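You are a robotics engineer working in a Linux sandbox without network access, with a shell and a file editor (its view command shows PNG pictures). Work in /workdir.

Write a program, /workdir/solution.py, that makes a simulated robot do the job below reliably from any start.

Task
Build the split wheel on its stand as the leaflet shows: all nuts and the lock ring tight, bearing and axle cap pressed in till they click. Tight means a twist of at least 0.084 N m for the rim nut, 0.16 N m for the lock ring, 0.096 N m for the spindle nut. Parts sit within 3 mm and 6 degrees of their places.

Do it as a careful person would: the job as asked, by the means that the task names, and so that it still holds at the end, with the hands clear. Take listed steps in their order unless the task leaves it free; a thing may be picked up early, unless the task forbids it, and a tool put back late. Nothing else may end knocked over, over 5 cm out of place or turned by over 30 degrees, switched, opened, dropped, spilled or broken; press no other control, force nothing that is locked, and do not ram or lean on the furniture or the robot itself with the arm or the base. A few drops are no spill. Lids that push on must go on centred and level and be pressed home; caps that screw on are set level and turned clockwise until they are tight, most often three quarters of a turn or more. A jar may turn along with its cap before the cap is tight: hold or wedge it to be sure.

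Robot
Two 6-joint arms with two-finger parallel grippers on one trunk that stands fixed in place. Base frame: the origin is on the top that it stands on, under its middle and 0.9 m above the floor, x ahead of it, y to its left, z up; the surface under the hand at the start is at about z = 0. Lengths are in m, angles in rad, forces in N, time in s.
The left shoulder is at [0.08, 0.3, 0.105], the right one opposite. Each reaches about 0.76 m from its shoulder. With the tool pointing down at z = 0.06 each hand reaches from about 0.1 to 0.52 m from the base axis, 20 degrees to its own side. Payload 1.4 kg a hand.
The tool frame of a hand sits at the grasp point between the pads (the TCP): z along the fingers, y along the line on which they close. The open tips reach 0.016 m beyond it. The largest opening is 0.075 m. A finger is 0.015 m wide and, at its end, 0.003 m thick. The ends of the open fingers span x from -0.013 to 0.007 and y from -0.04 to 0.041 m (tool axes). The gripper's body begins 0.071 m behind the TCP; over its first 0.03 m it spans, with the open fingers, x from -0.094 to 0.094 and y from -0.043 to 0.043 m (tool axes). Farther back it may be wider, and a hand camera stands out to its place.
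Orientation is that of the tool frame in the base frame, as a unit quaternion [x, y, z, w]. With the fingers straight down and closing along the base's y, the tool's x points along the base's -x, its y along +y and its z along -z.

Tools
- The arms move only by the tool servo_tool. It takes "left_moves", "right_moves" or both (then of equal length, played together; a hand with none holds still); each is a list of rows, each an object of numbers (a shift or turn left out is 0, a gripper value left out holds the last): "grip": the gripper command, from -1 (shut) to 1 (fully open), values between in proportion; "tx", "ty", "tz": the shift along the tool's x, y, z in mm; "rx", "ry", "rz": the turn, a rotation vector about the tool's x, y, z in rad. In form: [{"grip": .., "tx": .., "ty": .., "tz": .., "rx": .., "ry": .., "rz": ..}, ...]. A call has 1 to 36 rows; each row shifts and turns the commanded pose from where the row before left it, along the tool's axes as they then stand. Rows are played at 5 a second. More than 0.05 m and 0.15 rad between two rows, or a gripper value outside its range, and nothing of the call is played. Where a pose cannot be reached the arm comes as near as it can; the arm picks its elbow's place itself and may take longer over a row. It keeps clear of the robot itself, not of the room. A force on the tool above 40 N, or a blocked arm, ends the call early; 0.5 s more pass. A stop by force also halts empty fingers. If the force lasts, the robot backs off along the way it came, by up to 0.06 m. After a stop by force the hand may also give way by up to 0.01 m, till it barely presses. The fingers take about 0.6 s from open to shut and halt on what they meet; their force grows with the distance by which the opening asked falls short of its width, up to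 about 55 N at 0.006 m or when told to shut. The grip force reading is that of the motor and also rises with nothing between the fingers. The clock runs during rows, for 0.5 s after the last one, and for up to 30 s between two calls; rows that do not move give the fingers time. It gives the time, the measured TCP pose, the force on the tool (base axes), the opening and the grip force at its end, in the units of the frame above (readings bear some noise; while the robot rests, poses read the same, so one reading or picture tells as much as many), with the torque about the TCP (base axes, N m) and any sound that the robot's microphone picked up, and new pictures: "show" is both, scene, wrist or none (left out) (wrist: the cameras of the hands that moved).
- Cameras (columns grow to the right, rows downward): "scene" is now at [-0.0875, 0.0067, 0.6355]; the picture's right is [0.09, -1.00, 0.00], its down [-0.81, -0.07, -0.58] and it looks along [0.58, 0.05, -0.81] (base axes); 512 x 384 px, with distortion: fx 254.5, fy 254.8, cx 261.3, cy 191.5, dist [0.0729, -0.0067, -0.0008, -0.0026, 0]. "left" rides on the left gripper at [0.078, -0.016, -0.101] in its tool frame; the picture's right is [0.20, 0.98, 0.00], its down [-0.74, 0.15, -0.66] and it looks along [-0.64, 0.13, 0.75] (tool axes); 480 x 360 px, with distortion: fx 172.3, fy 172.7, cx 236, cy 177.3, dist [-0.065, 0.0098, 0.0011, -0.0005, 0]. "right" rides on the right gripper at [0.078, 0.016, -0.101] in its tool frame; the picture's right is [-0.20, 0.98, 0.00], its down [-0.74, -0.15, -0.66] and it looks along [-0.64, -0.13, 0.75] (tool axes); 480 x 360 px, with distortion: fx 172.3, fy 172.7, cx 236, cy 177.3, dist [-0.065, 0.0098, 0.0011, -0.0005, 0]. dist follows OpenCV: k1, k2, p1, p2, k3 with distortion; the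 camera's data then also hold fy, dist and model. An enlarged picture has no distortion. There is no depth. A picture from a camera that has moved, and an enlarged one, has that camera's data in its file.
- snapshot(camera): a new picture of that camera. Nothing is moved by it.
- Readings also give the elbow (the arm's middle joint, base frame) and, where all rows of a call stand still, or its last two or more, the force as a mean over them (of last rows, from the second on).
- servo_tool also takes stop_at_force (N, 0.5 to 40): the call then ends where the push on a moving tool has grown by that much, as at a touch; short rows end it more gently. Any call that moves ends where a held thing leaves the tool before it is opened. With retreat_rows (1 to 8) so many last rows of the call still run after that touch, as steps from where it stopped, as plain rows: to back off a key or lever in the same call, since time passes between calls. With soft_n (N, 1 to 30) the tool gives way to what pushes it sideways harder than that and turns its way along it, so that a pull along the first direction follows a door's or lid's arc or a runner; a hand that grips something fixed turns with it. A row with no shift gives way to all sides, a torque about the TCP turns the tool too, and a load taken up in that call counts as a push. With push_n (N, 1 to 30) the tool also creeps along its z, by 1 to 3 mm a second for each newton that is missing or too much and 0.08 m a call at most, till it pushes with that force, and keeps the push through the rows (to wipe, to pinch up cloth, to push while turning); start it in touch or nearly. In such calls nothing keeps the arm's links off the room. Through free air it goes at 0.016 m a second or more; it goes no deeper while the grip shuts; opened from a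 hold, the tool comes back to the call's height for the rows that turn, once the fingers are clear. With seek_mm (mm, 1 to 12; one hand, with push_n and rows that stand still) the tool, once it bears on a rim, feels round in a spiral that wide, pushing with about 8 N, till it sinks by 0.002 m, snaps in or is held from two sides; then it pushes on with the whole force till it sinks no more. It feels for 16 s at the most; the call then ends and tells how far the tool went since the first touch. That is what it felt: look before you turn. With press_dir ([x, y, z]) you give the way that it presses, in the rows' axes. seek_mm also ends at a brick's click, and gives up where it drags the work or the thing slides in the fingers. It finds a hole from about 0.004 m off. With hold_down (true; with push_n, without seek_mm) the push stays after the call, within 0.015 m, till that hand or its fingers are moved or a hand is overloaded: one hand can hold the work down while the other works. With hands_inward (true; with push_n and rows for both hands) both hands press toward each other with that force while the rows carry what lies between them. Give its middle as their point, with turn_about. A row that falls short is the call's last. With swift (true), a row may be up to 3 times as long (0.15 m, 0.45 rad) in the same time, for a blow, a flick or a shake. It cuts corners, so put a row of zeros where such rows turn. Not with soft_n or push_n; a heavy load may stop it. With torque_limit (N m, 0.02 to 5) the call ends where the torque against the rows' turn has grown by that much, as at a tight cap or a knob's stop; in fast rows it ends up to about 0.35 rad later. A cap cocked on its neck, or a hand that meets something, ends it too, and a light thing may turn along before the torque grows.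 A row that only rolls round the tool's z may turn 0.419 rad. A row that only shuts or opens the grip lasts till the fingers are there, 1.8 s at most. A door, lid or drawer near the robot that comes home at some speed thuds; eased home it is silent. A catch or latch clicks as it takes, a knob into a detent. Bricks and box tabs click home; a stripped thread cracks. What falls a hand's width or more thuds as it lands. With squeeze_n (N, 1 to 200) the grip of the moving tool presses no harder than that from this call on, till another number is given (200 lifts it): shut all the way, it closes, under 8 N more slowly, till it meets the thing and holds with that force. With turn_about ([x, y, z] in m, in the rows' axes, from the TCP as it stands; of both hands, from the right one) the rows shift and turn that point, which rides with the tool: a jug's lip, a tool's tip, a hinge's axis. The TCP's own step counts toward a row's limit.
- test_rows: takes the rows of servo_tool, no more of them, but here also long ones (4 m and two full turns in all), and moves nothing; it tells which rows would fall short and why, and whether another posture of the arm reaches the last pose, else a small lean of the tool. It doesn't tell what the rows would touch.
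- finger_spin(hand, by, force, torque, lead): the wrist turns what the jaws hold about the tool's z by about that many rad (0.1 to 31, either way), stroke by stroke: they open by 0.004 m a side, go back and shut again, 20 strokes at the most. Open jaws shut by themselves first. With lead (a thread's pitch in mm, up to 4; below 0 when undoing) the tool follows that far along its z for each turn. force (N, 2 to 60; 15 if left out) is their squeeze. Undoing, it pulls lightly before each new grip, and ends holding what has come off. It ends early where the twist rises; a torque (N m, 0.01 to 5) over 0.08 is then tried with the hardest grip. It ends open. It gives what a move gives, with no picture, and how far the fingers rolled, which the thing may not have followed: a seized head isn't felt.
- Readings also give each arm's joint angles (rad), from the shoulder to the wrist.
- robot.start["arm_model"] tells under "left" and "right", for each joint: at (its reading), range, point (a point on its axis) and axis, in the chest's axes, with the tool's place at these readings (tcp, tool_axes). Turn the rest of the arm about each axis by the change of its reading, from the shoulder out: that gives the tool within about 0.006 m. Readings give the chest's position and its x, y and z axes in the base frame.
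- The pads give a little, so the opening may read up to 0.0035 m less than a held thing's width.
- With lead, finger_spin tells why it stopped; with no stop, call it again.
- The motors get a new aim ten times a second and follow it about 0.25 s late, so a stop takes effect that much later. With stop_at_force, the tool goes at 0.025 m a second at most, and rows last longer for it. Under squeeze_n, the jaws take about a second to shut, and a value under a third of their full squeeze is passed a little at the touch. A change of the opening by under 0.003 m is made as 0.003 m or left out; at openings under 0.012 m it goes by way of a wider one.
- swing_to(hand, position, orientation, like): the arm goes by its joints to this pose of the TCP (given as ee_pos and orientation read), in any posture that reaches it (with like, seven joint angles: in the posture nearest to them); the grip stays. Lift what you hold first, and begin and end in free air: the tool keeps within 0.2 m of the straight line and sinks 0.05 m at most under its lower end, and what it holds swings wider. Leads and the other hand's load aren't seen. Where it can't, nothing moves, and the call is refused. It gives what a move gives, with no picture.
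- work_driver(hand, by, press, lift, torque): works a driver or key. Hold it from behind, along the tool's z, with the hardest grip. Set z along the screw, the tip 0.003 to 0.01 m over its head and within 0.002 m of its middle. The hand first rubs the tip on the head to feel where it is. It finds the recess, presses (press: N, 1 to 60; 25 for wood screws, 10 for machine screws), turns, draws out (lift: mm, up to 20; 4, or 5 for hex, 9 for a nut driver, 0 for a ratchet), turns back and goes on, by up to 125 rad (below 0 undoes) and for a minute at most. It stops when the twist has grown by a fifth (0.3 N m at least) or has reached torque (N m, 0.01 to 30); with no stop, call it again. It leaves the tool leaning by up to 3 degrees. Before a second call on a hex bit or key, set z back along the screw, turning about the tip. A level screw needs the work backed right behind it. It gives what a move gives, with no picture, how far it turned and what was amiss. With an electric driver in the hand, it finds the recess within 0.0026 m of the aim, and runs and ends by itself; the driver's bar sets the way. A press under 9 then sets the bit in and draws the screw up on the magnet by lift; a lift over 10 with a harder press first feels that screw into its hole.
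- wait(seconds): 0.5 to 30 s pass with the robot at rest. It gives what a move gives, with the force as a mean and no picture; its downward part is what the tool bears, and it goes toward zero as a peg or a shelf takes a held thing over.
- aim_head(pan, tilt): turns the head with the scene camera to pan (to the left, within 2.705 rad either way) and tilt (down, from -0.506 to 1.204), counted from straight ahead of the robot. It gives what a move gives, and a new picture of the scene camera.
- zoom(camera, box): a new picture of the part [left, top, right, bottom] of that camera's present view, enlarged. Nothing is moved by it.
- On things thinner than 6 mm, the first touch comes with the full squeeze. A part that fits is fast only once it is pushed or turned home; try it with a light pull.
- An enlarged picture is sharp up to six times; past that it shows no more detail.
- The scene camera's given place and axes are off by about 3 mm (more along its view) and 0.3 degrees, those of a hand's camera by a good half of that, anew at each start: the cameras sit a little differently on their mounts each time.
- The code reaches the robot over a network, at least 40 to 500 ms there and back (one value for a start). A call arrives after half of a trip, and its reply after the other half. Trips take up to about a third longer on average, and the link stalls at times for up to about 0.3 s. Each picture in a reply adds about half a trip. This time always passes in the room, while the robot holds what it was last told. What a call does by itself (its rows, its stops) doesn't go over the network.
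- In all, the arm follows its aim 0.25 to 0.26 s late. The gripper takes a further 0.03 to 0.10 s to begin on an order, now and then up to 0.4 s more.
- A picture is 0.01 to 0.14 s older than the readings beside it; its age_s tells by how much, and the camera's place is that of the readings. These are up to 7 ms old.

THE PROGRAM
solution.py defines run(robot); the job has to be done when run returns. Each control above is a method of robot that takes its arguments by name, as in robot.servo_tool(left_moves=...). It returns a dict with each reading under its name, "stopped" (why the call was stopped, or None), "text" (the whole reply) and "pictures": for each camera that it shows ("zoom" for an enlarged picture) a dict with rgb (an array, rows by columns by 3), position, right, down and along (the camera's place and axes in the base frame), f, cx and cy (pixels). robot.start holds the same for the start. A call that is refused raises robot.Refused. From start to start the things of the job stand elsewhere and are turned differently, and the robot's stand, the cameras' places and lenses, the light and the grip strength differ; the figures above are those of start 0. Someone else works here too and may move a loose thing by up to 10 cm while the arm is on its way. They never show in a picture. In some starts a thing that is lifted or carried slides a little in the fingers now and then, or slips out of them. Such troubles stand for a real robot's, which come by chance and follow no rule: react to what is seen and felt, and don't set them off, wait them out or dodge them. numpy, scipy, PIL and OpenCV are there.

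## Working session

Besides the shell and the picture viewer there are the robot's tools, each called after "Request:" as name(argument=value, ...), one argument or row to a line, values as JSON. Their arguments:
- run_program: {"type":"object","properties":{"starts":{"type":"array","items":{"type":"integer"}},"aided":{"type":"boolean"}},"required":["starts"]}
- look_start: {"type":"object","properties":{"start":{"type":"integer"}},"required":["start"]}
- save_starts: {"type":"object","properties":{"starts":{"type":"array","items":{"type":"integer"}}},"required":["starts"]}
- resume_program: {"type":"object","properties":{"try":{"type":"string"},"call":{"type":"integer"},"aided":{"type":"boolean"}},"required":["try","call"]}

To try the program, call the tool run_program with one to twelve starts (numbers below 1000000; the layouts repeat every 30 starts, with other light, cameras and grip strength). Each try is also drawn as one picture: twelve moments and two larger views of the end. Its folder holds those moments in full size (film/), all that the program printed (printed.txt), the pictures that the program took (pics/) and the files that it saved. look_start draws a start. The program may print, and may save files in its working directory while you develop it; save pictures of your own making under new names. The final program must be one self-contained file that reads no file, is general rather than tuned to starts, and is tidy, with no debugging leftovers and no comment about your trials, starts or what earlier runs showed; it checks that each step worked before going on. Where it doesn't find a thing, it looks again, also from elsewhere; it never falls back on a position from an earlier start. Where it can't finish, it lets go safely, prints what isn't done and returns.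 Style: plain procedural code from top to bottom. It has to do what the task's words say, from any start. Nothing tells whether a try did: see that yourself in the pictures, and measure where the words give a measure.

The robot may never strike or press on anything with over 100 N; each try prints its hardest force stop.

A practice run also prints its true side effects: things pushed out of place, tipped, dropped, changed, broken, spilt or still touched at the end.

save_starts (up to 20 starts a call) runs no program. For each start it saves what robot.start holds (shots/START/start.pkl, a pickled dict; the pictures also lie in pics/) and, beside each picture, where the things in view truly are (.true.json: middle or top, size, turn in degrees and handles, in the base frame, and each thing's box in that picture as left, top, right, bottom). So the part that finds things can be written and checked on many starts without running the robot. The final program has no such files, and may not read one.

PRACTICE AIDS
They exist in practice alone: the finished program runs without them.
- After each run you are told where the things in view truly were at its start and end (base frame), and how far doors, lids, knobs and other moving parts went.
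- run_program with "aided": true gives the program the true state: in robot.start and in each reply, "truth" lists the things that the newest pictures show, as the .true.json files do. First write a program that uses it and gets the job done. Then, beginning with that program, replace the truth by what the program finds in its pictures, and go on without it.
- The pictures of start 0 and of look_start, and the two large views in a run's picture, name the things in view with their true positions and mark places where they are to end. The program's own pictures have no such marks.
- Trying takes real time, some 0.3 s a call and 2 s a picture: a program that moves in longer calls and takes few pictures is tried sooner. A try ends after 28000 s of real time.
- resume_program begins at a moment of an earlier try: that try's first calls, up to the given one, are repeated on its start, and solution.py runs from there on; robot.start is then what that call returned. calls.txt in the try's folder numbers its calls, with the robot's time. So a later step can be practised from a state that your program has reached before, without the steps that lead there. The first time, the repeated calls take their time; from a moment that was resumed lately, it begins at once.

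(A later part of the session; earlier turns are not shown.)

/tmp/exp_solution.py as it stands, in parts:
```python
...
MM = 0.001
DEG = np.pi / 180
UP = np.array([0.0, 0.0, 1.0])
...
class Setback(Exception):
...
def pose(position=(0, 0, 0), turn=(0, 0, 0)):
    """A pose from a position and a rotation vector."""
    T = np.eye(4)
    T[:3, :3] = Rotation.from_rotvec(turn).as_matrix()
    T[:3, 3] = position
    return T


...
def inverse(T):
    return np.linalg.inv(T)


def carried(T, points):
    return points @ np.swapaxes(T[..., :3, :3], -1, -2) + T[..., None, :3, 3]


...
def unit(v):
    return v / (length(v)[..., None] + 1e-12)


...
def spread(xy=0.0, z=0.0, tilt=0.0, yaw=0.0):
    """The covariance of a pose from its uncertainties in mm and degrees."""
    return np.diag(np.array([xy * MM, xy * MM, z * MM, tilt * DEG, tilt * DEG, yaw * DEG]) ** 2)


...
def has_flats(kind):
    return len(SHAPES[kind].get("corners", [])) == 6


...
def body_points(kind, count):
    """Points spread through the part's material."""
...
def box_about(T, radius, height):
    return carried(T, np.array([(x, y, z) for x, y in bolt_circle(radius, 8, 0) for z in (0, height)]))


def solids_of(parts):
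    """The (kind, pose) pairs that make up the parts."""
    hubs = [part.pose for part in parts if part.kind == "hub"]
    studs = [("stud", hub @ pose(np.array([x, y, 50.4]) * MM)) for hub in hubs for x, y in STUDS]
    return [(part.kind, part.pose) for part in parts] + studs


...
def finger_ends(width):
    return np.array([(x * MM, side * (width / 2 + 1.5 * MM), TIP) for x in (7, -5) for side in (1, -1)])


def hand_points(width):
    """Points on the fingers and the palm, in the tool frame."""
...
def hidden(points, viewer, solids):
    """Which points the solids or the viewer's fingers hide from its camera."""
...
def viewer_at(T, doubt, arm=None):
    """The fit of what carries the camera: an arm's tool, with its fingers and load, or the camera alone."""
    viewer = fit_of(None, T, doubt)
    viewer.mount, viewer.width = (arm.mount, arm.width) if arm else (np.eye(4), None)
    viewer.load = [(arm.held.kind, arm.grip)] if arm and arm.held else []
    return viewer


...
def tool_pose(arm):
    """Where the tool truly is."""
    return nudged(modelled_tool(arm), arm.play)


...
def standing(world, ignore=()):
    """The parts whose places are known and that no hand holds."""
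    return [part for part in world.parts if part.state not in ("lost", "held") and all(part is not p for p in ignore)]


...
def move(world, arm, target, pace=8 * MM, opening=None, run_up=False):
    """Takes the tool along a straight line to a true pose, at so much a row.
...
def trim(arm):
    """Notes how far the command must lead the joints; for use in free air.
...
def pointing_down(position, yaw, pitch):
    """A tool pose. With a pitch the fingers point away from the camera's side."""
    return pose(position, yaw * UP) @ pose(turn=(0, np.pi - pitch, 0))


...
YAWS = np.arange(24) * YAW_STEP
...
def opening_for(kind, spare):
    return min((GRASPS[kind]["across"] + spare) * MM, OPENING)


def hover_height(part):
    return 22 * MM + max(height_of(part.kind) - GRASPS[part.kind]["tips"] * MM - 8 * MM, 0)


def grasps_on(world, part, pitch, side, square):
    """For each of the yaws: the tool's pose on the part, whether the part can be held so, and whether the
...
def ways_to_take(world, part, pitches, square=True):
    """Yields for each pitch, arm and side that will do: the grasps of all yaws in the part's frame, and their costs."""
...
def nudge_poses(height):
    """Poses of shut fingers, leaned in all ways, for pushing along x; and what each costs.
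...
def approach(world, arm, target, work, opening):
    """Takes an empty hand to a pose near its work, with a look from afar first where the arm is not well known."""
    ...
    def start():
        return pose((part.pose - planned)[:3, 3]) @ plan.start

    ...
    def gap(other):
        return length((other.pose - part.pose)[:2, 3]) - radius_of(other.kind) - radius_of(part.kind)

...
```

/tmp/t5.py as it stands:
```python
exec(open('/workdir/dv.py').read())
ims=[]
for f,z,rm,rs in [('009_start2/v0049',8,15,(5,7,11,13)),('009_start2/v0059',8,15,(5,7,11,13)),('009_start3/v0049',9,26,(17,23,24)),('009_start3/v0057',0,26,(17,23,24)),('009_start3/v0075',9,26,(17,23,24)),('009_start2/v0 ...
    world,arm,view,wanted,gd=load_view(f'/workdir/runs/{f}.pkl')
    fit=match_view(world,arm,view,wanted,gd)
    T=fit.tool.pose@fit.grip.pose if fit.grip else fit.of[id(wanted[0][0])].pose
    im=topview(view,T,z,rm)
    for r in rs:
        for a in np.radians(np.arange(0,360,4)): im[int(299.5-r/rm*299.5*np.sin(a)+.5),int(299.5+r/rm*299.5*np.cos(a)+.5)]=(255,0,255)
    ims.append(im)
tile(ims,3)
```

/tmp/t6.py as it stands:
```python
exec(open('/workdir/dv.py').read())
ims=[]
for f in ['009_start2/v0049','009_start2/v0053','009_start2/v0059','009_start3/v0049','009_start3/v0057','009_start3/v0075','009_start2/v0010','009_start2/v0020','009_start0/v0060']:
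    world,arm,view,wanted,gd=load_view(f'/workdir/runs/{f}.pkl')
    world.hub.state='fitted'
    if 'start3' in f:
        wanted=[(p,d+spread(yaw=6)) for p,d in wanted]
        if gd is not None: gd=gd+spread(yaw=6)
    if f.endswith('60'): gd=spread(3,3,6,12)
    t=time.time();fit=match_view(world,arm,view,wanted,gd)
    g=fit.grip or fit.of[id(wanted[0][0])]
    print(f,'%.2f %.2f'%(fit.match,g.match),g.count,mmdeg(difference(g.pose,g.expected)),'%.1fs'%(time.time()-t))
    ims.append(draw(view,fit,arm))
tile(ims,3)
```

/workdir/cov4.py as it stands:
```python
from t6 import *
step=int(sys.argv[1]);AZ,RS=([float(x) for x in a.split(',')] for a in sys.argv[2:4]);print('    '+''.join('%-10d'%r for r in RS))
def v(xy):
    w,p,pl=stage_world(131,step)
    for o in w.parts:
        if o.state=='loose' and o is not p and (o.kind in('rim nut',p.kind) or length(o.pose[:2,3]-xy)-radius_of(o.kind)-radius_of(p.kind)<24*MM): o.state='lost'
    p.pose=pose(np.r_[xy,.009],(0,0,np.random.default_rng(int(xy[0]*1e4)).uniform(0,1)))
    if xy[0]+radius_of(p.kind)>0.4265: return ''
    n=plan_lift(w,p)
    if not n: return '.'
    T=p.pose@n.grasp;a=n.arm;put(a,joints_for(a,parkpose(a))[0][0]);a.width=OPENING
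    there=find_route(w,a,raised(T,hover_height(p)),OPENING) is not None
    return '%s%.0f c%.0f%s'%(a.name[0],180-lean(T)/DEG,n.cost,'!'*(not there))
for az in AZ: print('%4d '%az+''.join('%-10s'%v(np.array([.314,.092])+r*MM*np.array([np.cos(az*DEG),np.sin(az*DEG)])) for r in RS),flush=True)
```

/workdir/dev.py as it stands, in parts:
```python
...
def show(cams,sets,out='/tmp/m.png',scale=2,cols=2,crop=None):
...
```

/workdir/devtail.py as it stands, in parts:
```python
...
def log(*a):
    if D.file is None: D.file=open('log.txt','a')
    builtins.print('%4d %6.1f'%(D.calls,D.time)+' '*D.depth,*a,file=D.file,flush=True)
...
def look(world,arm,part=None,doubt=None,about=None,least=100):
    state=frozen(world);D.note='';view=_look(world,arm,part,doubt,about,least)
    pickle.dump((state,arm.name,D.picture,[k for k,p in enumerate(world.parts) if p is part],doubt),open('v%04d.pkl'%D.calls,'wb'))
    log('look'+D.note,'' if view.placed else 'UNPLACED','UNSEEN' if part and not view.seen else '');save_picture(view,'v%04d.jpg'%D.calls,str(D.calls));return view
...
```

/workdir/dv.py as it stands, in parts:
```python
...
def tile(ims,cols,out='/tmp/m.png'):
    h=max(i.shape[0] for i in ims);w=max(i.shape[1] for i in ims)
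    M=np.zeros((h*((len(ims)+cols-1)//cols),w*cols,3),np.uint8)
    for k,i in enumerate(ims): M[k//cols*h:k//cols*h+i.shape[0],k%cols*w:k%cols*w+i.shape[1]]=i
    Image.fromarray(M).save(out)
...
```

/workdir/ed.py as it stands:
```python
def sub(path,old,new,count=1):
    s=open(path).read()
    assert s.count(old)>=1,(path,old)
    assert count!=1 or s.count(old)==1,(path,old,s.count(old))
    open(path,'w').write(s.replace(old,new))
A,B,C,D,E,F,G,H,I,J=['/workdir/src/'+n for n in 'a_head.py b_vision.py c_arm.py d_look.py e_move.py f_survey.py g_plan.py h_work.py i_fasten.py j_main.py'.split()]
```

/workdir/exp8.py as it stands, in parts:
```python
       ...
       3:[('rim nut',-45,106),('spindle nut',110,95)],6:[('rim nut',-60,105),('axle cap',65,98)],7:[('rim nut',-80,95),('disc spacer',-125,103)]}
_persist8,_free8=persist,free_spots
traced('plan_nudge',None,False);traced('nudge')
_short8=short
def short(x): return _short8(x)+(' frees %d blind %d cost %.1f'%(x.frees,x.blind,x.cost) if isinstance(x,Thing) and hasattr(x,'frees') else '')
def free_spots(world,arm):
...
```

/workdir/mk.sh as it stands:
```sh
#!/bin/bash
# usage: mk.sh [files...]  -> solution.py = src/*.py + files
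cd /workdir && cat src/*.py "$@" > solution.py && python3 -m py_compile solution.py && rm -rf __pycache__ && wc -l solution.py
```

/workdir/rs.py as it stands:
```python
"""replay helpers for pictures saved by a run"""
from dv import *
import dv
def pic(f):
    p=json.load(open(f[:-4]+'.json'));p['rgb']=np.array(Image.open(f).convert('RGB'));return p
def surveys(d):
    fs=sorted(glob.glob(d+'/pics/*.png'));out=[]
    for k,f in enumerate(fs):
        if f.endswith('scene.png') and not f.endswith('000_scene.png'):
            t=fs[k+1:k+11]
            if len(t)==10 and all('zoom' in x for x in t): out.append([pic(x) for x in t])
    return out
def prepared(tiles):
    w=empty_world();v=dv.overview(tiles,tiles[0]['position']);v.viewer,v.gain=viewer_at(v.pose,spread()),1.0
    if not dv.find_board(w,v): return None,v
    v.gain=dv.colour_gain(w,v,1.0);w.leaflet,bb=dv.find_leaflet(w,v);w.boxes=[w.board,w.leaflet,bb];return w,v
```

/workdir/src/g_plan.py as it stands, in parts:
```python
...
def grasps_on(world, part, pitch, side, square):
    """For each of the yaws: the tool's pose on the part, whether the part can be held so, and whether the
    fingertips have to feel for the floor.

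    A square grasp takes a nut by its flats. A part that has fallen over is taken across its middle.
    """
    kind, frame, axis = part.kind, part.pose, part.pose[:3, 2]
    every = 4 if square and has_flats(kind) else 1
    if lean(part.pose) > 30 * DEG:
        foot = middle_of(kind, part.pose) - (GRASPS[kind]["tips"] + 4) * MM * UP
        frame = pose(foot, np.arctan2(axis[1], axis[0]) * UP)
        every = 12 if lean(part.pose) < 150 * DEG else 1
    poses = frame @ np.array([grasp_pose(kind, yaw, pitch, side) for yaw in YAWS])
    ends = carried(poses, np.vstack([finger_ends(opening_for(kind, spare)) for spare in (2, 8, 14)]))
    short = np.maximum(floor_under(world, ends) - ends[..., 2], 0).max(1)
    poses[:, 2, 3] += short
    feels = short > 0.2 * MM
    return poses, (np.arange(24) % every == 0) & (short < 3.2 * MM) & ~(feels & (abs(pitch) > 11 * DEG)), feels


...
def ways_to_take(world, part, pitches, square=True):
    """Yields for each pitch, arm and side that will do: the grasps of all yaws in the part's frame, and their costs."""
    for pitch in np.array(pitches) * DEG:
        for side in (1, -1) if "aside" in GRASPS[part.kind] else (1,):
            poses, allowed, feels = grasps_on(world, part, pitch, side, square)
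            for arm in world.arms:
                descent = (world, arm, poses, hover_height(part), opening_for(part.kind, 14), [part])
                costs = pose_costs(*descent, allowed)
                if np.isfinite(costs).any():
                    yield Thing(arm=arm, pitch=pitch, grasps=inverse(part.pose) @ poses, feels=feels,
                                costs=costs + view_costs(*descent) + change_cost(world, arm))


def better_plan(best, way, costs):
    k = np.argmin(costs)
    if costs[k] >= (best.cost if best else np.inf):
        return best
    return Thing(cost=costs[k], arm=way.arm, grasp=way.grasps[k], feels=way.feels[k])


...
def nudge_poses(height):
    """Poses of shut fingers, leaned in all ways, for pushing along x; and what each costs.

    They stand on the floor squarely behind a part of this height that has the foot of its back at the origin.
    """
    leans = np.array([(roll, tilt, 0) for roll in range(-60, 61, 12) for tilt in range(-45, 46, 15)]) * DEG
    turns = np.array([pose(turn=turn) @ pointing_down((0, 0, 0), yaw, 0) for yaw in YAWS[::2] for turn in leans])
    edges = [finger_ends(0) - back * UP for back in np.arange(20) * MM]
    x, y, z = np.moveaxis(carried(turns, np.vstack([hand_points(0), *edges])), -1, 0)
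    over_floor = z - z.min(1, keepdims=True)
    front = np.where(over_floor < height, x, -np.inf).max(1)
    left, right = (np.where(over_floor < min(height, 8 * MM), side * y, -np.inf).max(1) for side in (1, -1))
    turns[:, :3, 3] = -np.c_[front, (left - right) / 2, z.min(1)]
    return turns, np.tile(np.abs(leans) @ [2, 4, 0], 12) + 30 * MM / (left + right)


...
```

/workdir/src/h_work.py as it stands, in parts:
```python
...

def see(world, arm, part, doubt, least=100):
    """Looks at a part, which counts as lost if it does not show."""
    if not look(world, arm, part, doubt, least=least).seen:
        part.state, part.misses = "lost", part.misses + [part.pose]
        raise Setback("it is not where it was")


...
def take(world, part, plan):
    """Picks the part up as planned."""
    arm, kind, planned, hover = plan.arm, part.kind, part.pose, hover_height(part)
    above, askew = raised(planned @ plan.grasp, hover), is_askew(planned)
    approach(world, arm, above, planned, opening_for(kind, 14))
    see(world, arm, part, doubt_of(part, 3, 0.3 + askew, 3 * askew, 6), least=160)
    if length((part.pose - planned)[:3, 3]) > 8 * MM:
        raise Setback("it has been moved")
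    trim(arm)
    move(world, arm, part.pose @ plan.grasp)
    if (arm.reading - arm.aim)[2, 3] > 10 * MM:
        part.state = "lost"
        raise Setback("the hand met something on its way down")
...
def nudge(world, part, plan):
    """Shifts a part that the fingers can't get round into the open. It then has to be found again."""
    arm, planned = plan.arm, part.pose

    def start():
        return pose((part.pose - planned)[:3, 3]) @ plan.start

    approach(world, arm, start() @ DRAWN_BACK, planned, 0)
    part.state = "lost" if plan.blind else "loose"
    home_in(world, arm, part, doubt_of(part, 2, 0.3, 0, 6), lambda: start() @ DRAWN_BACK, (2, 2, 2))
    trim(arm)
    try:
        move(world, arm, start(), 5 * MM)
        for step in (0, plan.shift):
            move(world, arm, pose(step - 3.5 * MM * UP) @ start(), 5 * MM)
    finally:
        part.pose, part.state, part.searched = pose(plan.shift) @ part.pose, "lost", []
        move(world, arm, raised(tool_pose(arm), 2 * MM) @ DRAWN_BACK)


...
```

```bash
cd /workdir; diff <(cat src_v8/*.py) <(cat src/*.py); cat mock.py
```

```text
6a7
> from itertools import product
101c102
<     dict(kind="spacer tube", seat=49.5, gates=[127], drop=18),
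---
>     dict(kind="spacer tube", seat=49.5, gates=[127], drop=20),
119c120
<     "spacer tube": dict(tips=29, across=15.8),
---
>     "spacer tube": dict(tips=30, across=15.8),
727c728
<     room than expected the robot wants round its upper arm.
---
>     room than expected the robot wants round its upper arm; ways_back: the end of its last route, backward.
736c737
<                 parked=False, calibrated=False, mount_known=False, gain=1.0, girth=0.0,
---
>                 parked=False, calibrated=False, mount_known=False, gain=1.0, girth=0.0, ways_back=[],
797a799,804
> def tally(fits):
>     """How many points of edges the fits show, and the share of them that matched."""
>     count = sum(fit.count for fit in fits)
>     return Thing(count=count, match=sum(fit.match * fit.count for fit in fits) / max(count, 1))
> 
> 
799c806
<     """Fits the tool, the parts around and, within its doubt, one wanted part to a view. Changes nothing."""
---
>     """Fits the tool, the landmarks around and, within its doubt, one wanted part to a view. Changes nothing."""
802,804c809,811
<     fits = [fit_of(p.kind, p.pose, p.doubt) for p in standing(world, [part])
<             if length(project(view, p.pose[None, :3, 3])[0] - view.centre) < 2.5 * view.f]
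<     fits += [fit_of(part.kind, part.pose, doubt, free=True)] if part else []
---
>     marks = [fit_of(p.kind, p.pose, p.doubt) for p in standing(world, [part])
>              if length(project(view, p.pose[None, :3, 3])[0] - view.centre) < 2.5 * view.f]
>     fits = marks + ([fit_of(part.kind, part.pose, doubt, free=True)] if part else [])
806,809c813,814
<     count = sum(fit.count for fit in fits)
<     return Thing(tool=tool, fits=fits, slack=slack, count=count,
<                  match=sum(fit.match * fit.count for fit in fits) / max(count, 1),
<                  sure=any(fit.count > 30 and fit.match > 0.75 and not fit.free for fit in fits))
---
>     return Thing(tool=tool, fits=fits, slack=slack, whole=tally(fits), marks=tally(marks),
>                  sure=any(fit.count > 30 and fit.match > 0.75 for fit in marks))
858a864
>     Only landmarks can show that the hand is far off, for the wanted part may have been moved.
868c874
<     if found.count > 150 and found.match < 0.5 and not found.sure:
---
>     if found.marks.count > 150 and found.marks.match < 0.5 and not found.sure:
870,871c876,877
<         found = wider if wider.match > max(found.match + 0.15, 0.55) else found
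<     view.placed = found.sure or (found.count > 30 and found.match > 0.45)
---
>         found = wider if wider.marks.match > max(found.marks.match + 0.15, 0.55) else found
>     view.placed = found.sure or (found.whole.count > 30 and found.whole.match > 0.45)
1108,1109c1114,1115
< def find_route(world, arm, target, width):
<     """The shortest of some arches to the target that keeps well clear, else the clearest; or None.
---
> def clearest(world, arm, ways, width):
>     """Of ways through stops to one end: the shortest that keeps well clear, else the clearest; or None.
1111,1112c1117
<     A route is given as joint angles for each row. Longer ones pass over any loose part, wherever it
<     may have been put meanwhile.
---
>     Stops are joint angles, and so are the rows of the route that is returned.
1114,1125c1119
<     here, end = tool_pose(arm), within_reach(arm, target, 0.03)
<     if end is None:
<         return None
<     routes = []
<     for height in np.arange(0.085 if length((target - here)[:2, 3]) > 0.03 else 0.035, 0.28, 0.025):
<         up, down = way_up(arm, here, height), way_up(arm, target, height)
<         for k in range(1, 4):
<             stops = [arm.q, up[0], up[k], down[k], down[0], end]
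<             if all(q is not None for q in stops):
<                 q = np.vstack([np.linspace(a, b, 12) for a, b in zip(stops, stops[1:])])
<                 routes.append((q, lengths_along(arm, q)))
<     first, last = clearance(world, arm, np.array([arm.q, end]), width, loaded=True)
---
>     routes = [np.vstack([np.linspace(a, b, 12) for a, b in zip([arm.q, *stops], stops)]) for stops in ways]
1127c1121
<     for q, lengths in sorted(routes, key=lambda route: route[1][-1]):
---
>     for q, lengths in sorted([(q, lengths_along(arm, q)) for q in routes], key=lambda route: route[1][-1]):
1131,1132d1124
<         needed = np.minimum.reduce([first + 0.25 * at - 2 * MM, last + 0.25 * at[::-1] - 2 * MM,
<                                     np.full(len(at), (16 if arm.calibrated else 28) * MM)])
1133a1126,1127
>         needed = np.minimum.reduce([gaps[0] + 0.25 * at - 2 * MM, gaps[-1] + 0.25 * at[::-1] - 2 * MM,
>                                     np.full(len(at), (16 if arm.calibrated else 28) * MM)])
1137c1131
<         if spare > least + MM and gaps.min() > min(first, last, 6 * MM) - 2 * MM:
---
>         if spare > least + MM and gaps.min() > min(gaps[0], gaps[-1], 6 * MM) - 2 * MM:
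1141a1136,1149
> def find_route(world, arm, target, width):
>     """The best of some arches to the target, or None.
> 
>     Longer ones pass over any loose part, wherever it may have been put meanwhile.
>     """
>     here, end, arches = tool_pose(arm), within_reach(arm, target, 0.03), []
>     if end is None:
>         return None
>     for height in np.arange(0.085 if length((target - here)[:2, 3]) > 0.03 else 0.035, 0.28, 0.025):
>         up, down = way_up(arm, here, height), way_up(arm, target, height)
>         arches += [[up[0], up[k], down[k], down[0], end] for k in range(1, 4)]
>     return clearest(world, arm, [stops for stops in arches if all(q is not None for q in stops)], width)
> 
> 
1143c1151
<     """Takes the tool through free air to a true pose."""
---
>     """Takes the tool through free air to a true pose; out of a tight spot, first back the way it came."""
1144a1153,1156
>     if route is None and (back := clearest(world, arm, arm.ways_back, arm.width)) is not None:
>         arm.ways_back = []
>         follow(world, arm, aims_for(arm, back))
>         route = find_route(world, arm, target, max(arm.width, opening or 0))
1147c1159
<     arm.play, arm.lead = np.zeros(6), arm.lead * bool(arm.held)
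---
>     arm.play, arm.lead, arm.ways_back = np.zeros(6), arm.lead * bool(arm.held), [route[len(route) // 2:][::-1]]
1475c1487
< def grasps_on(world, part, pitch, side):
---
> def grasps_on(world, part, pitch, side, square):
1477c1489,1492
<     fingertips have to feel for the floor. A part that has fallen over is taken across its middle."""
---
>     fingertips have to feel for the floor.
> 
>     A square grasp takes a nut by its flats. A part that has fallen over is taken across its middle.
>     """
1479c1494
<     every = 4 if has_flats(kind) else 1
---
>     every = 4 if square and has_flats(kind) else 1
1527c1542
< def ways_to_take(world, part, pitches):
---
> def ways_to_take(world, part, pitches, square=True):
1531c1546
<             poses, allowed, feels = grasps_on(world, part, pitch, side)
---
>             poses, allowed, feels = grasps_on(world, part, pitch, side, square)
1582,1585c1597,1603
<     for way in ways_to_take(world, part, (0, 10, -10, 20, -20, 28, -28, 35, -35, 42)):
<         down = -way.grasps[:, 2, 2]
<         slant = np.arccos(np.clip(down if "sided" in SHAPES[part.kind] else np.abs(down), -1, 1))
<         best = better_plan(best, way, way.costs + 25 * slant)
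---
>     for square in (True, False)[:1 + has_flats(part.kind)]:
>         for way in ways_to_take(world, part, (0, 10, -10, 20, -20, 28, -28, 35, -35, 42), square):
>             down = -way.grasps[:, 2, 2]
>             slant = np.arccos(np.clip(down if "sided" in SHAPES[part.kind] else np.abs(down), -1, 1))
>             best = better_plan(best, way, way.costs + 25 * slant)
>         if best:
>             break
1642,1645c1660,1664
< def plan_nudge(world, part):
<     """The arm, the tool's pose and the shift with which shut fingers, leaned as needed, push a part; or None."""
<     body, best = carried(part.pose, surface_points(part.kind)), None
<     middle, top = np.r_[body.mean(0)[:2], body[:, 2].min()], np.r_[body.mean(0)[:2], body[:, 2].max()]
---
> def nudge_poses(height):
>     """Poses of shut fingers, leaned in all ways, for pushing along x; and what each costs.
> 
>     They stand on the floor squarely behind a part of this height that has the foot of its back at the origin.
>     """
1647,1651c1666,1695
<     uprights = [pointing_down((0, 0, 0), k * np.pi / 2, 0) for k in (1, 2, 3)]
<     turns = np.array([pose(turn=turn) @ upright for upright in uprights for turn in leans])
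<     turns[:, :3, 3] = -carried(turns, PINCH[None])[:, 0]
<     turns[:, 2, 3] += 2 * MM - carried(turns, hand_points(0))[..., 2].min(1)
<     for yaw in YAWS:
---
>     turns = np.array([pose(turn=turn) @ pointing_down((0, 0, 0), yaw, 0) for yaw in YAWS[::2] for turn in leans])
>     edges = [finger_ends(0) - back * UP for back in np.arange(20) * MM]
>     x, y, z = np.moveaxis(carried(turns, np.vstack([hand_points(0), *edges])), -1, 0)
>     over_floor = z - z.min(1, keepdims=True)
>     front = np.where(over_floor < height, x, -np.inf).max(1)
>     left, right = (np.where(over_floor < min(height, 8 * MM), side * y, -np.inf).max(1) for side in (1, -1))
>     turns[:, :3, 3] = -np.c_[front, (left - right) / 2, z.min(1)]
>     return turns, np.tile(np.abs(leans) @ [2, 4, 0], 12) + 30 * MM / (left + right)
> 
> 
> def can_be_lifted_at(world, part, T):
>     here, part.pose = part.pose, T
>     try:
>         return plan_lift(world, part) is not None
>     finally:
>         part.pose = here
> 
> 
> def plan_nudge(world, part):
>     """The best way for shut fingers to push a part, if possible to where it can be lifted; or None.
> 
>     They come along their own axis to a start just over the floor.
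>     """
>     body, others, best = carried(part.pose, surface_points(part.kind)), standing(world, [part]), None
>     middle, height = np.r_[body.mean(0)[:2], body[:, 2].min()], np.ptp(body[:, 2])
>     (turns, turn_costs), top = nudge_poses(height), middle + height * UP
>     ways = [(yaw, *way_out(world, part, about_z(yaw)[:3, 0])) for yaw in YAWS]
>     ways = [(yaw, shift, crowding, can_be_lifted_at(world, part, pose(shift) @ part.pose))
>             for yaw, shift, crowding in ways if crowding < 0.95]
>     for (yaw, shift, crowding, frees), arm in product(ways, world.arms):
1653,1670c1697,1710
<         shift, crowding = way_out(world, part, way)
<         behind = (((middle - body) @ way).max() + 11 * MM) * way
<         starts = pose(middle - behind, yaw * UP) @ turns
<         ends = pose(shift + 4 * MM * way) @ starts
<         for arm in world.arms if crowding < 0.8 else []:
<             costs = 10 * crowding + np.tile(np.abs(leans) @ [2, 4, 0], 3) + change_cost(world, arm)
<             for poses in (starts, ends, (starts + ends) / 2, starts @ DRAWN_BACK, ends @ DRAWN_BACK):
<                 open_to = costs < (best.cost if best else np.inf)
<                 if open_to.any():
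<                     q, room = joints_for(arm, poses[open_to])
<                     free = (room > 0.03) & (clearance(world, arm, q, 0, [part]) > 1.5 * MM)
<                     costs[open_to] += np.where(free, np.exp(-room.clip(0) / 0.06), np.inf)
<             eyes = carried(starts @ DRAWN_BACK, arm.mount[None, :3, 3])
<             sight = top + np.linspace(0.05, 1, 30)[:, None] * (eyes - top)
<             costs += 10 * (part_distance(standing(world, [part]), sight) < 0)
<             k = np.argmin(costs)
<             if costs[k] < (best.cost if best else np.inf):
<                 best = Thing(cost=costs[k], arm=arm, start=starts[k], shift=(ends - starts)[k, :3, 3])
---
>         starts = pose(middle - (((middle - body) @ way).max() + 4 * MM) * way + 3 * MM * UP, yaw * UP) @ turns
>         ends, eyes = pose(shift + 4 * MM * way) @ starts, carried(starts @ DRAWN_BACK, arm.mount[None, :3, 3])
>         blind = part_distance(others, top + np.linspace(0.05, 1, 30)[:, None] * (eyes - top)) < 0
>         costs = 10 * crowding + turn_costs + change_cost(world, arm) + 6 * blind + 20 * (not frees)
>         least = best.cost if best else np.inf
>         for poses in (starts, ends, (starts + ends) / 2, starts @ DRAWN_BACK, ends @ DRAWN_BACK):
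>             if (open_to := costs < least).any():
>                 q, room = joints_for(arm, poses[open_to])
>                 free = (room > 0.03) & (clearance(world, arm, q, 0, [part]) > 1.5 * MM)
>                 costs[open_to] += np.where(free, np.exp(-room.clip(0) / 0.06), np.inf)
>         k = np.argmin(costs)
>         if costs[k] < least and find_route(world, arm, starts[k] @ DRAWN_BACK, arm.width) is not None:
>             best = Thing(cost=costs[k], arm=arm, start=starts[k], shift=shift + 4 * MM * way, blind=blind[k],
>                          frees=frees)
1831a1872,1874
>     if (arm.reading - arm.aim)[2, 3] > 10 * MM:
>         part.state = "lost"
>         raise Setback("the hand met something on its way down")
1873,1874c1916,1917
<     """Pushes a part that the fingers can't get round into the open. It then has to be found again."""
<     arm, planned, scrape = plan.arm, part.pose, 2.5 * MM * (height_of(part.kind) < 6 * MM)
---
>     """Shifts a part that the fingers can't get round into the open. It then has to be found again."""
>     arm, planned = plan.arm, part.pose
1877c1920
<         return pose((part.pose - planned)[:3, 3] - scrape * UP) @ plan.start
---
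>         return pose((part.pose - planned)[:3, 3]) @ plan.start
1879a1923
>     part.state = "lost" if plan.blind else "loose"
1884c1928,1929
<         move(world, arm, pose(plan.shift) @ start(), 5 * MM)
---
>         for step in (0, plan.shift):
>             move(world, arm, pose(step - 3.5 * MM * UP) @ start(), 5 * MM)
1887c1932
<         move(world, arm, tool_pose(arm) @ DRAWN_BACK)
---
>         move(world, arm, raised(tool_pose(arm), 2 * MM) @ DRAWN_BACK)
2144c2189
<     One that is hemmed in is pushed into the open instead, or else freed of a neighbour.
---
>     One that is hemmed in is pushed into the open instead, if need be after its neighbours have made way.
2149c2194,2195
<     neighbours = [other for other in standing(world, [part]) if other.state == "loose" and gap(other) < 40 * MM]
---
>     neighbours = [other for other in standing(world, [part]) if other.state == "loose" and gap(other) < 24 * MM]
>     push = None
2155,2159c2201,2206
<         if chosen is part and (plan := plan_nudge(world, part)):
<             nudge(world, part, plan)
<             return
<     part.state, part.misses = "lost", part.misses + [part.pose]
<     raise Setback("it can't be reached")
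---
>         if chosen is part and (push := plan_nudge(world, part)) and push.frees:
>             break
>     if push is None:
>         part.state, part.misses = "lost", part.misses + [part.pose]
>         raise Setback("it can't be reached")
>     nudge(world, part, push)
"""offline smoke test: ideal arm, logged survey, no hand vision. usage: mock.py START [code]"""
import sys,os,pickle,time
import numpy as np
src=open('/workdir/solution.py').read()
G={'__name__':'sol'};exec(compile(src,'/workdir/solution.py','exec'),G);globals().update({k:v for k,v in G.items() if not k.startswith('__') and k!='print'})
S=int(sys.argv[1]);os.makedirs('/tmp/mock%d'%S,exist_ok=True);os.chdir('/tmp/mock%d'%S);open('log.txt','w').close()
start=pickle.load(open('/workdir/shots/%d/start.pkl'%S,'rb'))
lens,tiles,_=pickle.load(open('/workdir/runs/010_start%d/survey.pkl'%(S%12),'rb'))
M=Thing(near=None,turned=0.0,world=None)
class Robot:
    Refused=RuntimeError
    def __init__(s):
        s.start=start;s.arms={n:make_arm(start,n) for n in('left','right')};s.t=0;s.state=dict(start)
    def reply(s,text='',stopped=None,**k): return dict(s.state,time=s.t,stopped=stopped,text=text,**k)
    def servo_tool(s,**k):
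        text='';stopped=None
        for n,a in s.arms.items():
            rows=k.get(n+'_moves')
            if not rows: continue
            assert 1<=len(rows)<=36
            twist=0
            for r in rows:
                t=np.array([r.get(x,0) for x in('tx','ty','tz')])*MM;w=np.array([r.get(x,0) for x in('rx','ry','rz')]);m=3 if k.get('swift') else 1
                assert np.linalg.norm(t)<=0.05*m and np.linalg.norm(w)<=0.15*m,(t,w)
                a.aim=a.aim@pose(t,w)
                if 'grip' in r: a.width=(r['grip']+1)/2*OPENING
                if a.width==0 and M.near and M.near.state=='placed' and 'nut' in M.near.kind+'nut'*('lock' in M.near.kind):
                    M.near.mock=getattr(M.near,'mock',0)+w[2]
                    lim={'rim nut':36,'spindle nut':38.5,'lock ring':22}[M.near.kind]
                    if M.near.mock>lim: twist=(M.near.mock-lim)*2
                    if 'torque_limit' in k and twist>k['torque_limit']: stopped='torque';break
            q,room=joints_for(a,a.aim)
            if room[0]<-0.005: G['log']('MOCK out of reach',room,a.aim[:3,3])
            s.t+=0.8+0.2*len(rows);q7=np.zeros(7);q7[JOINTS]=q[0]
            w=a.width
            if w==0 and M.near: w=(GRASPS[M.near.kind]['across']-1.5)*MM
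            if M.near and M.near.state=='placed' and M.near.kind in('hub bearing','axle cap') and a.aim[2,3]<M.near.pose[2,3]+height_of(M.near.kind)+7*MM: text='heard: snap'
            s.state.update({n+'_ee_pos':a.aim[:3,3].tolist(),n+'_orientation':Rotation.from_matrix(a.aim[:3,:3]).as_quat().tolist(),n+'_joint angles':q7.tolist(),n+'_grip_width':w,n+'_torque':[0,0,twist]})
        return s.reply(text,stopped)
    def aim_head(s,**k): s.tiles=iter(tiles*2);return s.reply(pictures=dict(scene=lens))
    def wait(s,**k): return s.reply()
    def zoom(s,**k): s.t+=.3;return dict(pictures={'zoom':next(s.tiles)},text='')
def look(world,arm,part=None,doubt=None,about=None,least=100):
    if part: M.near=part
    world.robot._r.t+=0.8;G['D'].calls+=1
    tool=viewer_at(modelled_tool(arm),tool_doubt(arm,arm.q),arm);tool.left=spread(.3,.5,.1,.1);learn_tool(arm,tool,0)
    cam=tool_pose(arm)@arm.mount;pts=[] if about is None else [about]
    if part: pts.append(box_about(part.pose,radius_of(part.kind)+.014,height_of(part.kind)))
    if arm.held: pts.append(box_about(held_pose(arm),radius_of(arm.held.kind)+.004,height_of(arm.held.kind)))
    b=zoom_box(arm.lens,cam,np.vstack(pts),least);k=480/(b[2]-b[0])
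    v=Thing(pose=cam,f=arm.lens['f']*k,centre=(np.array([arm.lens['cx'],arm.lens['cy']])-b[:2])*k,rgb=np.zeros((360,480,0)))
    fits=[fit_of(p.kind,p.pose,p.doubt) for p in standing(world)];trace_edges(v,viewer_at(tool_pose(arm),spread(),arm),fits,[])
    mine=[f for f,p in zip(fits,standing(world)) if p is part]
    G['log']('look n=%d'%sum(f.count for f in fits),'part %s n=%d shown %.2f'%(part.kind,mine[0].count,mine[0].shown) if mine else '')
    return Thing(seen=bool(part),placed=True)
G['look']=look;G['colour_gain']=lambda w,v,o,f=colour_gain:f(w,v,o) if hasattr(v,'rgb') else o;G['calibrate_mount']=lambda w,a:True
if len(sys.argv)>2: exec(sys.argv[2],G)
t=time.time();r=Robot();G['run'](r);print('sim time',r.t,'cpu',time.time()-t)
```

```bash
cd /workdir; cp -r src src_v10; cat > /tmp/e1.py <<'EOF'
exec(open('ed.py').read())
sub(G,'''def grasps_on(world, part, pitch, side, square):''','''def grasps_on(world, part, pitch, side, snug):''')
sub(G,'''    A square grasp takes a nut by its flats. A part that has fallen over is taken across its middle.
''','''    A part that has fallen over is taken across its middle. A snug grasp is for tight spots: it takes the part
    near the fingers' straight edges, and a nut not only by its flats.
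''')
sub(G,'''    every = 4 if square and has_flats(kind) else 1''','''    every = 4 if has_flats(kind) and not snug else 1''')
sub(G,'''    ends = carried(poses, np.vstack([finger_ends(opening_for(kind, spare)) for spare in (2, 8, 14)]))
''','''    poses[:, :2, 3] -= snug * 4 * MM * unit(poses[:, :2, 0])
    ends = carried(poses, np.vstack([finger_ends(opening_for(kind, spare)) for spare in (2, 8, 14)]))
''')
sub(G,'''def ways_to_take(world, part, pitches, square=True):
    """Yields for each pitch, arm and side that will do: the grasps of all yaws in the part's frame, and their costs."""
''','''def ways_to_take(world, part, pitches, snug=False):
    """Yields for each pitch, arm and side that will do: the grasps of all yaws in the part's frame, and their costs."""
    opening = opening_for(part.kind, 9 if snug else 14)
''')
sub(G,'''grasps_on(world, part, pitch, side, square)
''','''grasps_on(world, part, pitch, side, snug)
''')
sub(G,'''hover_height(part), opening_for(part.kind, 14), [part])''','''hover_height(part), opening, [part])''')
sub(G,'''grasps=inverse(part.pose) @ poses, feels=feels,
''','''grasps=inverse(part.pose) @ poses, feels=feels, opening=opening,
''')
sub(G,'''grasp=way.grasps[k], feels=way.feels[k])''','''grasp=way.grasps[k], feels=way.feels[k], opening=way.opening)''')
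sub(G,'''    for square in (True, False)[:1 + has_flats(part.kind)]:
        for way in ways_to_take(world, part, (0, 10, -10, 20, -20, 28, -28, 35, -35, 42), square):''','''    for snug in (False, True):
        for way in ways_to_take(world, part, (0, 10, -10, 20, -20, 28, -28, 35, -35, 42), snug):''')
sub(H,'''    approach(world, arm, above, planned, opening_for(kind, 14))''','''    approach(world, arm, above, planned, plan.opening)''')
# square push faces
sub(G,'''    leans = np.array([(roll, tilt, 0) for roll in range(-60, 61, 12) for tilt in range(-45, 46, 15)]) * DEG
    turns = np.array([pose(turn=turn) @ pointing_down((0, 0, 0), yaw, 0) for yaw in YAWS[::2] for turn in leans])
''','''    angles = np.array(list(product(range(0, 360, 90), range(-60, 61, 12), range(-45, 46, 15)))) * DEG
    turns = np.array([pose(turn=(0, tilt, 0)) @ pose(turn=(roll, 0, 0)) @ pointing_down((0, 0, 0), yaw, 0)
                      for yaw, roll, tilt in angles])
''')
sub(G,'''np.tile(np.abs(leans) @ [2, 4, 0], 12) + 30 * MM / (left + right)''','''np.abs(angles) @ [0, 2, 4] + 30 * MM / (left + right + MM)''')
sub(G,'''shift=shift + 4 * MM * way, blind=blind[k],
                         frees=frees)''','''shift=shift + 4 * MM * way, frees=frees)''')
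sub(H,'''    part.state = "lost" if plan.blind else "loose"
''','')
sub(H,'''        move(world, arm, start(), 5 * MM)
        for step''','''        move(world, arm, start(), 5 * MM)
        trim(arm)
        for step''')
sub(H,'''def see(world, arm, part, doubt, least=100):
    """Looks at a part, which counts as lost if it does not show."""
    if not look(world, arm, part, doubt, least=least).seen:
''','''def is_covered(world, arm, part):
    """Whether other things hide most of the part from the hand's camera."""
    body = carried(part.pose, body_points(part.kind, 40))
    return hidden(body, viewer_at(tool_pose(arm), spread(), arm), solids_of(standing(world, [part]))).mean() > 0.6


def see(world, arm, part, doubt, least=100):
    """Looks at a part, which counts as lost if it does not show; or at the things around a loose one that is hidden."""
    if part.state == "loose" and is_covered(world, arm, part):
        look(world, arm, about=box_about(part.pose, 50 * MM, 50 * MM))
    elif not look(world, arm, part, doubt, least=least).seen:
''')
sub(J,'gap(other) < 24 * MM]','gap(other) < 40 * MM]')
EOF
python3 /tmp/e1.py && ./mk.sh devtail.py && cat t6.py && export OMP_NUM_THREADS=1 OPENBLAS_NUM_THREADS=1 && time python3 cov4.py 10 -90,-75,-60,-45,-30,-15,0,15,30,45,60,75,90 92,96,100,104,108
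```

```text
2443 solution.py
from t5 import *
def put(arm,q):
    arm.q=q;arm.reading=arm.aim=links(arm,q)[1][0];arm.parked=False
def parkpose(arm):
    side=np.sign(arm.points[0,1]);return pointing_down((0.17,0.47*side,0.17),side,0.15)
def seen_share(w,arm,part,T,width=0):
    vw=viewer_at(T,spread(),arm);vw.width=width;pts=carried(part.pose,surface_points(part.kind));top=pts[pts[:,2]>pts[:,2].max()-MM]
    return 1-hidden(top,vw,solids_of(standing(w,[part]))).mean()
if __name__=='__main__':
  for xy in [(362,9.5),(360,8),(364,11),(365,8),(360,12)]:
    w,nut,pl=stage_world(131,9);nut.pose=pose(np.r_[xy,9]*MM);w.arm=w.arms[1];t=time.time()
    print(xy,'carry',plan_carry(w,nut,pl) is not None,'lift',plan_lift(w,nut) is not None,end=' ')
    p=plan_nudge(w,nut)
    if not p: print('no nudge');continue
    a=p.arm;T=p.start@DRAWN_BACK;q=joints_for(a,T)[0][0];put(a,q);a.width=0.0
    print(a.name,'cost %.1f'%p.cost,'shift',p.shift*1000,'cam',(T@a.mount)[:3,3]*1000,'z',T[:3,2],'q',np.degrees(q),'seen %.2f'%seen_share(w,a,nut,T),'%.0fs'%(time.time()-t))
    for up in (0,.016,.03,.05,.08):
        q=within_reach(a,raised(T,up),0.03)
        if q is None: print('  up',up,'none');continue
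        put(a,q);r=find_route(w,a,parkpose(a),OPENING);print('  up',up,np.degrees(q),'gap %.0f/%.0f'%tuple(1000*clearance(w,a,q[None],x)[0] for x in(0,OPENING)),'route',r is not None,[x is not None for x in way_up(a,tool_pose(a),.135)])
    92        96        100       104       108       
 -90 .         l10 c8    l10 c8    l10 c7    l10 c6    
 -75 .         r10 c9    r10 c11!  r10 c7    r10 c8    
 -60 .         .         .         r10 c14!  .         
 -45 .         .         .         .         .         
 -30 .         .         .                             
 -15 .                                                 
   0                                                   
  15 .                                                 
  30 .         .         .                             
  45 .         .         .         .         .         
  60 .         .         .         l20 c13   l10 c7    
  75 .         l10 c8    l10 c7    l10 c6    l10 c6    
  90 .         l10 c8    l10 c8    l10 c6    l10 c6    
real	0m53.184s
user	0m52.339s
sys	0m0.519s
```

```bash
cd /workdir; export OMP_NUM_THREADS=1 OPENBLAS_NUM_THREADS=1; cat src_v10/*.py devtail.py > solution.py; python3 cov4.py 10 -90,-75,-60,-45,45,60,75,90 92,96,100,104,108; ./mk.sh devtail.py; time timeout 450 python3 cov3.py 10 -75,-60,-45,-30,30,45,60 92,96,100,104
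```

```text
    92        96        100       104       108       
 -90 .         l10 c8    l10 c8    l10 c7    l10 c6    
 -75 .         r10 c9    r10 c11!  r10 c7    r10 c8    
 -60 .         .         .         r10 c14!  .         
 -45 .         .         .         .         .         
  45 .         .         .         .         .         
  60 .         .         .         l20 c13   l10 c7    
  75 .         l10 c8    l10 c7    l10 c6    l10 c6    
  90 .         l10 c8    l10 c8    l10 c6    l10 c6    
2443 solution.py
    92              96              100             104             
-75 X               L               L               L               
-60 X               X               r?38>X          L               
-45 X               X               X               X               
-30 X               X               X                               
 30 X               X               X                               
 45 X               X               X               X               
 60 X               X               l46>L           L               
real	6m23.128s
user	6m8.483s
sys	0m13.954s
```

```bash
cd /workdir; cat t5.py; head -30 dv.py
```

```text
from rs import *
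def stage_world(s,n_done):
    start=pickle.load(open(f'/workdir/shots/{s}/start.pkl','rb'));w=empty_world(start)
    w.board=Thing(pose=pose((.314,.054,.0045)),size=BOARD_SIZE);w.leaflet=LEAF
    foot=w.board.pose@pose((BOARD_SIZE[0]/2+5*MM,0,-BOARD_SIZE[2]/2),(0,LEAFLET_LEAN,0))
    w.boxes=[w.board,LEAF,Thing(pose=foot@pose((0.1,0,0.15)),size=np.array([0.1,1.0,0.4]))];w.arm=w.arms[0]
    T=list(TRUE)
    for p in w.parts:
        t=next(t for t in T if t[0]==p.kind);T.remove(t);p.pose=pose(t[1:]);p.state='loose';p.doubt=spread(.4,.1,0,1)
        if p.kind=='spindle nut': p.pose=pose((.234,.384,.009))
    for k,*p in TRUE:
        if 'peg' in SHAPES[k]: w.parts.append(Thing(kind=SHAPES[k]['peg'],pose=pose((p[0],p[1],.009)),state='fixed',doubt=spread(0.5,0.1)))
    w.hub.state='fixed';places=places_on(w.hub.pose)
    for pl in places[:n_done]:
        p=next(p for p in w.parts if p.kind==pl.kind and p.state=='loose');p.pose,p.state=pl.pose,'placed'
    for a in w.arms: a.calibrated=True
    pl=places[n_done];return w,next(p for p in w.parts if p.kind==pl.kind and p.state=='loose'),pl
if __name__=='__main__':
    w,nut,pl=stage_world(131,9);nut.state='lost';p=pic('runs/022_start131/pics/445_zoom.png');v=view_of(p,camera_pose(p))
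    best=None
    for k in range(3):
        vw=viewer_at(camera_pose(p) if best is None else best.pose,spread(8/(1+k),8/(1+k),2/(1+k),2/(1+k)));fits=[fit_of(q.kind,q.pose,q.doubt) for q in standing(w)];lay_on(v,vw,fits,[]);best=vw
        print([(f.kind,f.count,round(f.match,2)) for f in fits if f.count])
    v.viewer=vw;v.gain=colour_gain(w,v,1.0);print(find_part(w,v,nut),nut.pose[:3,3]*1000,heading(nut.pose)/DEG,length((nut.pose-w.hub.pose)[:2,3]))
import sys,glob,pickle,time,json,os
import numpy as np, cv2
from PIL import Image
np.set_printoptions(precision=2,suppress=True,linewidth=190)
_src=''.join(open(f).read() for f in sorted(glob.glob('/workdir/src/*.py')))
open('/tmp/all.py','w').write(_src)
exec(compile(_src,'/tmp/all.py','exec'),globals())
def tile(ims,cols,out='/tmp/m.png'):
    h=max(i.shape[0] for i in ims);w=max(i.shape[1] for i in ims)
    M=np.zeros((h*((len(ims)+cols-1)//cols),w*cols,3),np.uint8)
    for k,i in enumerate(ims): M[k//cols*h:k//cols*h+i.shape[0],k%cols*w:k%cols*w+i.shape[1]]=i
    Image.fromarray(M).save(out)
TRUE=[('hub',.314,.092,.009),('tyre',.324,.294,.009),('disc spacer',.244,-.01,.009),('lock ring',.244,-.08,.009),('hub bearing',.308,-.022,.009),('axle spacer',.308,-.07,.009),('wide washer',.23,.176,.018),('spindle nut',.219,.114,.009),('spacer tube',.24,-.158,.009),('axle cap',.402,.186,.009),('outer rim',.352,-.178,.009),('brake rotor',.262,-.279,.019)]+[('rim washer',x,.422,.018) for x in(.272,.312,.352,.392)]+[('rim nut',x,y,.009) for x in(.36,.402) for y in(-.018,-.062)]
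def mmdeg(x): return np.r_[x[:3]*1000,np.degrees(x[3:])]
def empty_world(start=None):
    kinds=['hub']+sorted((p.kind for p in places_on(np.eye(4))),key=list(SHAPES).index)
    w=Thing(robot=None,arms=[make_arm(start,n) for n in('left','right')] if start else [],arm=None,parts=[Thing(kind=k,pose=None,state="lost",misses=[],searched=[]) for k in kinds],boxes=[],scene_error=np.eye(4),scene_gain=1.0,clicks=0)
    w.hub=w.parts[0];return w
def load_survey(s,run='010'):
    lens,tiles,T=pickle.load(open(f'/workdir/runs/{run}_start{s}/survey.pkl','rb'))
    v=overview(tiles,lens['position']);v.viewer=viewer_at(v.pose,spread());return v
def draw_parts(view,viewer,parts,held=None):
    im=view.rgb.clip(0,255).astype(np.uint8).copy();fits=[fit_of(p.kind,p.pose,spread()) for p in parts]
    trace_edges(view,viewer,fits,[])
    sets=[(f,(255,0,255)) for f in fits]
    if held:
        load,viewer.load=viewer.load,[];h=fit_of(held.kind,held.pose,spread());trace_edges(view,viewer,[h],fits);viewer.load=load;sets.append((h,(0,255,0)))
    for f,c in sets:
        uv=np.rint(project(view,carried(f.pose,f.points))).astype(int);im[uv[:,1],uv[:,0]]=c
    return im
```

```bash
cd /workdir; export OMP_NUM_THREADS=1 OPENBLAS_NUM_THREADS=1; sed -i "s#glob.glob('/workdir/src/\*.py')#glob.glob('/workdir/%s/*.py'%os.environ.get('SRC','src'))#" dv.py; SRC=src_v10 python3 cov4.py 9 -90,-75,-60,-45,-30,-15,15,30,45,60,75,90 92,96,100,104,108; time python3 cov4.py 9 -90,-75,-60,-45,-30,-15,15,30,45,60,75,90 92,96,100,104,108
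```

```text
    92        96        100       104       108       
 -90 .         .         .         l0 c13    r20 c12   
 -75 .         .         .         l0 c13    l10 c19   
 -60 .         .         .         .         l0 c13    
 -45 .         .         .         .         .         
 -30 .         .         .         .         .         
 -15 .         .         .         .         .         
  15 .         .         .         .         .         
  30 .         .         .         .         .         
  45 .         .         .         .         .         
  60 .         .         .         .         l10 c9    
  75 .         .         .         l20 c11   l20 c10   
  90 .         .         .         l20 c11   l20 c12   
    92        96        100       104       108       
 -90 .         .         l0 c13    l0 c11    r20 c12   
 -75 .         .         l0 c12    l0 c13    l10 c19   
 -60 .         .         .         l0 c14    l10 c11   
 -45 .         .         .         .         .         
 -30 .         .         .         .         .         
 -15 .         .         .         .         .         
  15 .         .         .         .         .         
  30 .         .         .         .         .         
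  45 .         .         .         .         l28 c15   
  60 .         .         l28 c16   l20 c11   l10 c6    
  75 .         .         l20 c11   l20 c10   l20 c10   
  90 .         .         l20 c11   l20 c10   l20 c12   
real	1m12.021s
user	1m10.590s
sys	0m0.561s
```

```bash
cd /workdir; export OMP_NUM_THREADS=1 OPENBLAS_NUM_THREADS=1; time timeout 570 python3 cov3.py 9 -80,-60,-45,-25,0,25,45,60,100,180 88,96,104
```

```text
    88              96              104             
-80 X               r48b>L          L               
-60 X               X               L               
-45 X               X               X               
-25 X               X               X               
  0 X               X               X               
 25 X               X               X               
 45 X               X               X               
 60 X               l50>L           L               
100 l48b>L          L               L               
180 X               L               L               
real	6m36.029s
user	6m13.917s
sys	0m14.428s
```

```bash
cd /workdir; export OMP_NUM_THREADS=1 OPENBLAS_NUM_THREADS=1; cat > /tmp/e2.py <<'EOF'
exec(open('ed.py').read())
s=open(G).read()
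a=s.index('def nudge_poses(');b=s.index('def can_be_lifted_at')
s=s[:a]+'''def nudge_poses(height):
    """Poses of shut fingers, leaned in all ways, for pushing along x; and what each costs.

    They stand on the floor squarely behind a part of this height that has the foot of its back at the origin,
    and meet it with their middle or a little inside one of their edges.
    """
    ways = np.array(list(product(range(0, 360, 90), range(-60, 61, 12), range(-45, 46, 15), (-1, 0, 1))))
    turns = np.array([pose(turn=(0, tilt, 0)) @ pose(turn=(roll, 0, 0)) @ pointing_down((0, 0, 0), yaw, 0)
                      for yaw, roll, tilt in ways[:, :3] * DEG])
    edges = [finger_ends(0) - back * UP for back in np.arange(20) * MM]
    x, y, z = np.moveaxis(carried(turns, np.vstack([hand_points(0), *edges])), -1, 0)
    over_floor = z - z.min(1, keepdims=True)
    front = np.where(over_floor < height, x, -np.inf).max(1)
    left, right = (np.where(over_floor < min(height, 8 * MM), side * y, -np.inf).max(1) for side in (1, -1))
    aside = ways[:, 3] * np.maximum((left + right) / 2 - 3 * MM, 0)
    turns[:, :3, 3] = -np.c_[front, (left - right) / 2 + aside, z.min(1)]
    return turns, np.abs(ways) @ [0, 2 * DEG, 4 * DEG, 0] + 15 * MM / ((left + right) / 2 - np.abs(aside) + MM)


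'''+s[b:]
open(G,'w').write(s)
EOF
python3 /tmp/e2.py; time timeout 570 python3 cov3.py 9 -75,-60,-45,-35,45 92,96,100,104,108
```

```text
    92              96              100             104             108             
-75 r61b>L          r48>L           L               L               L               
-60 r?50b>r45>L     r46>L           r46>L           L               L               
-45 X               X               r?55>X          r45>L           l15b>L          
-35 X               X               X               X               X               
real	9m30.018s
user	7m33.407s
sys	0m16.058s
```

```bash
cd /workdir; export OMP_NUM_THREADS=1 OPENBLAS_NUM_THREADS=1; sed -i "s/' frees %d blind %d cost %.1f'%(x.frees,x.blind,x.cost)/' frees %d cost %.1f'%(x.frees,x.cost)/" exp8.py; cat >> devtail.py <<'EOF'
_is_covered=is_covered
def is_covered(world,arm,part):
    share=hidden(carried(part.pose,body_points(part.kind,40)),viewer_at(tool_pose(arm),spread(),arm),solids_of(standing(world,[part]))).mean()
    log('covered',part.kind,'%.2f'%share);return _is_covered(world,arm,part)
EOF
./mk.sh devtail.py; for s in 3 5; do python3 mock.py $s; grep -c RESULT /tmp/mock$s/log.txt; grep covered /tmp/mock$s/log.txt | awk '{print $(NF-2),$(NF-1),$NF}' | sort | uniq -c | awk '$NF>0'; done
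```

```text
2449 solution.py
end 595 1208.3999999999946
sim time 1208.3999999999946 cpu 120.52141642570496
20
      1 brake rotor 0.10
      2 covered tyre 0.12
      1 disc spacer 0.10
      1 disc spacer 0.23
      1 outer rim 0.07
      2 wide washer 0.03
end 609 1219.9999999999948
sim time 1219.9999999999948 cpu 146.64812636375427
20
      1 brake rotor 0.10
      2 covered tyre 0.12
      1 disc spacer 0.10
      1 disc spacer 0.23
      1 outer rim 0.07
      1 wide washer 0.03
```

```bash
cd /workdir; python3 - <<'EOF'
s=open('exp8.py').read()
a=s.index('CASES=');b=s.index('_persist8,')
s=s[:a]+'''CASES={0:[('rim nut',-60,96),('axle spacer',-150,97)],1:[('rim nut',-53,100),('rim nut',120,100)],2:[('rim nut',-75,94),('spindle nut',70,100)],
       3:[('rim nut',-45,105),('rim nut',-110,99)],7:[('rim nut',-80,95),('axle cap',-130,101)]}
'''+s[b:]
open('exp8.py','w').write(s)
EOF
./mk.sh devtail.py exp8.py
```

```text
2484 solution.py
```

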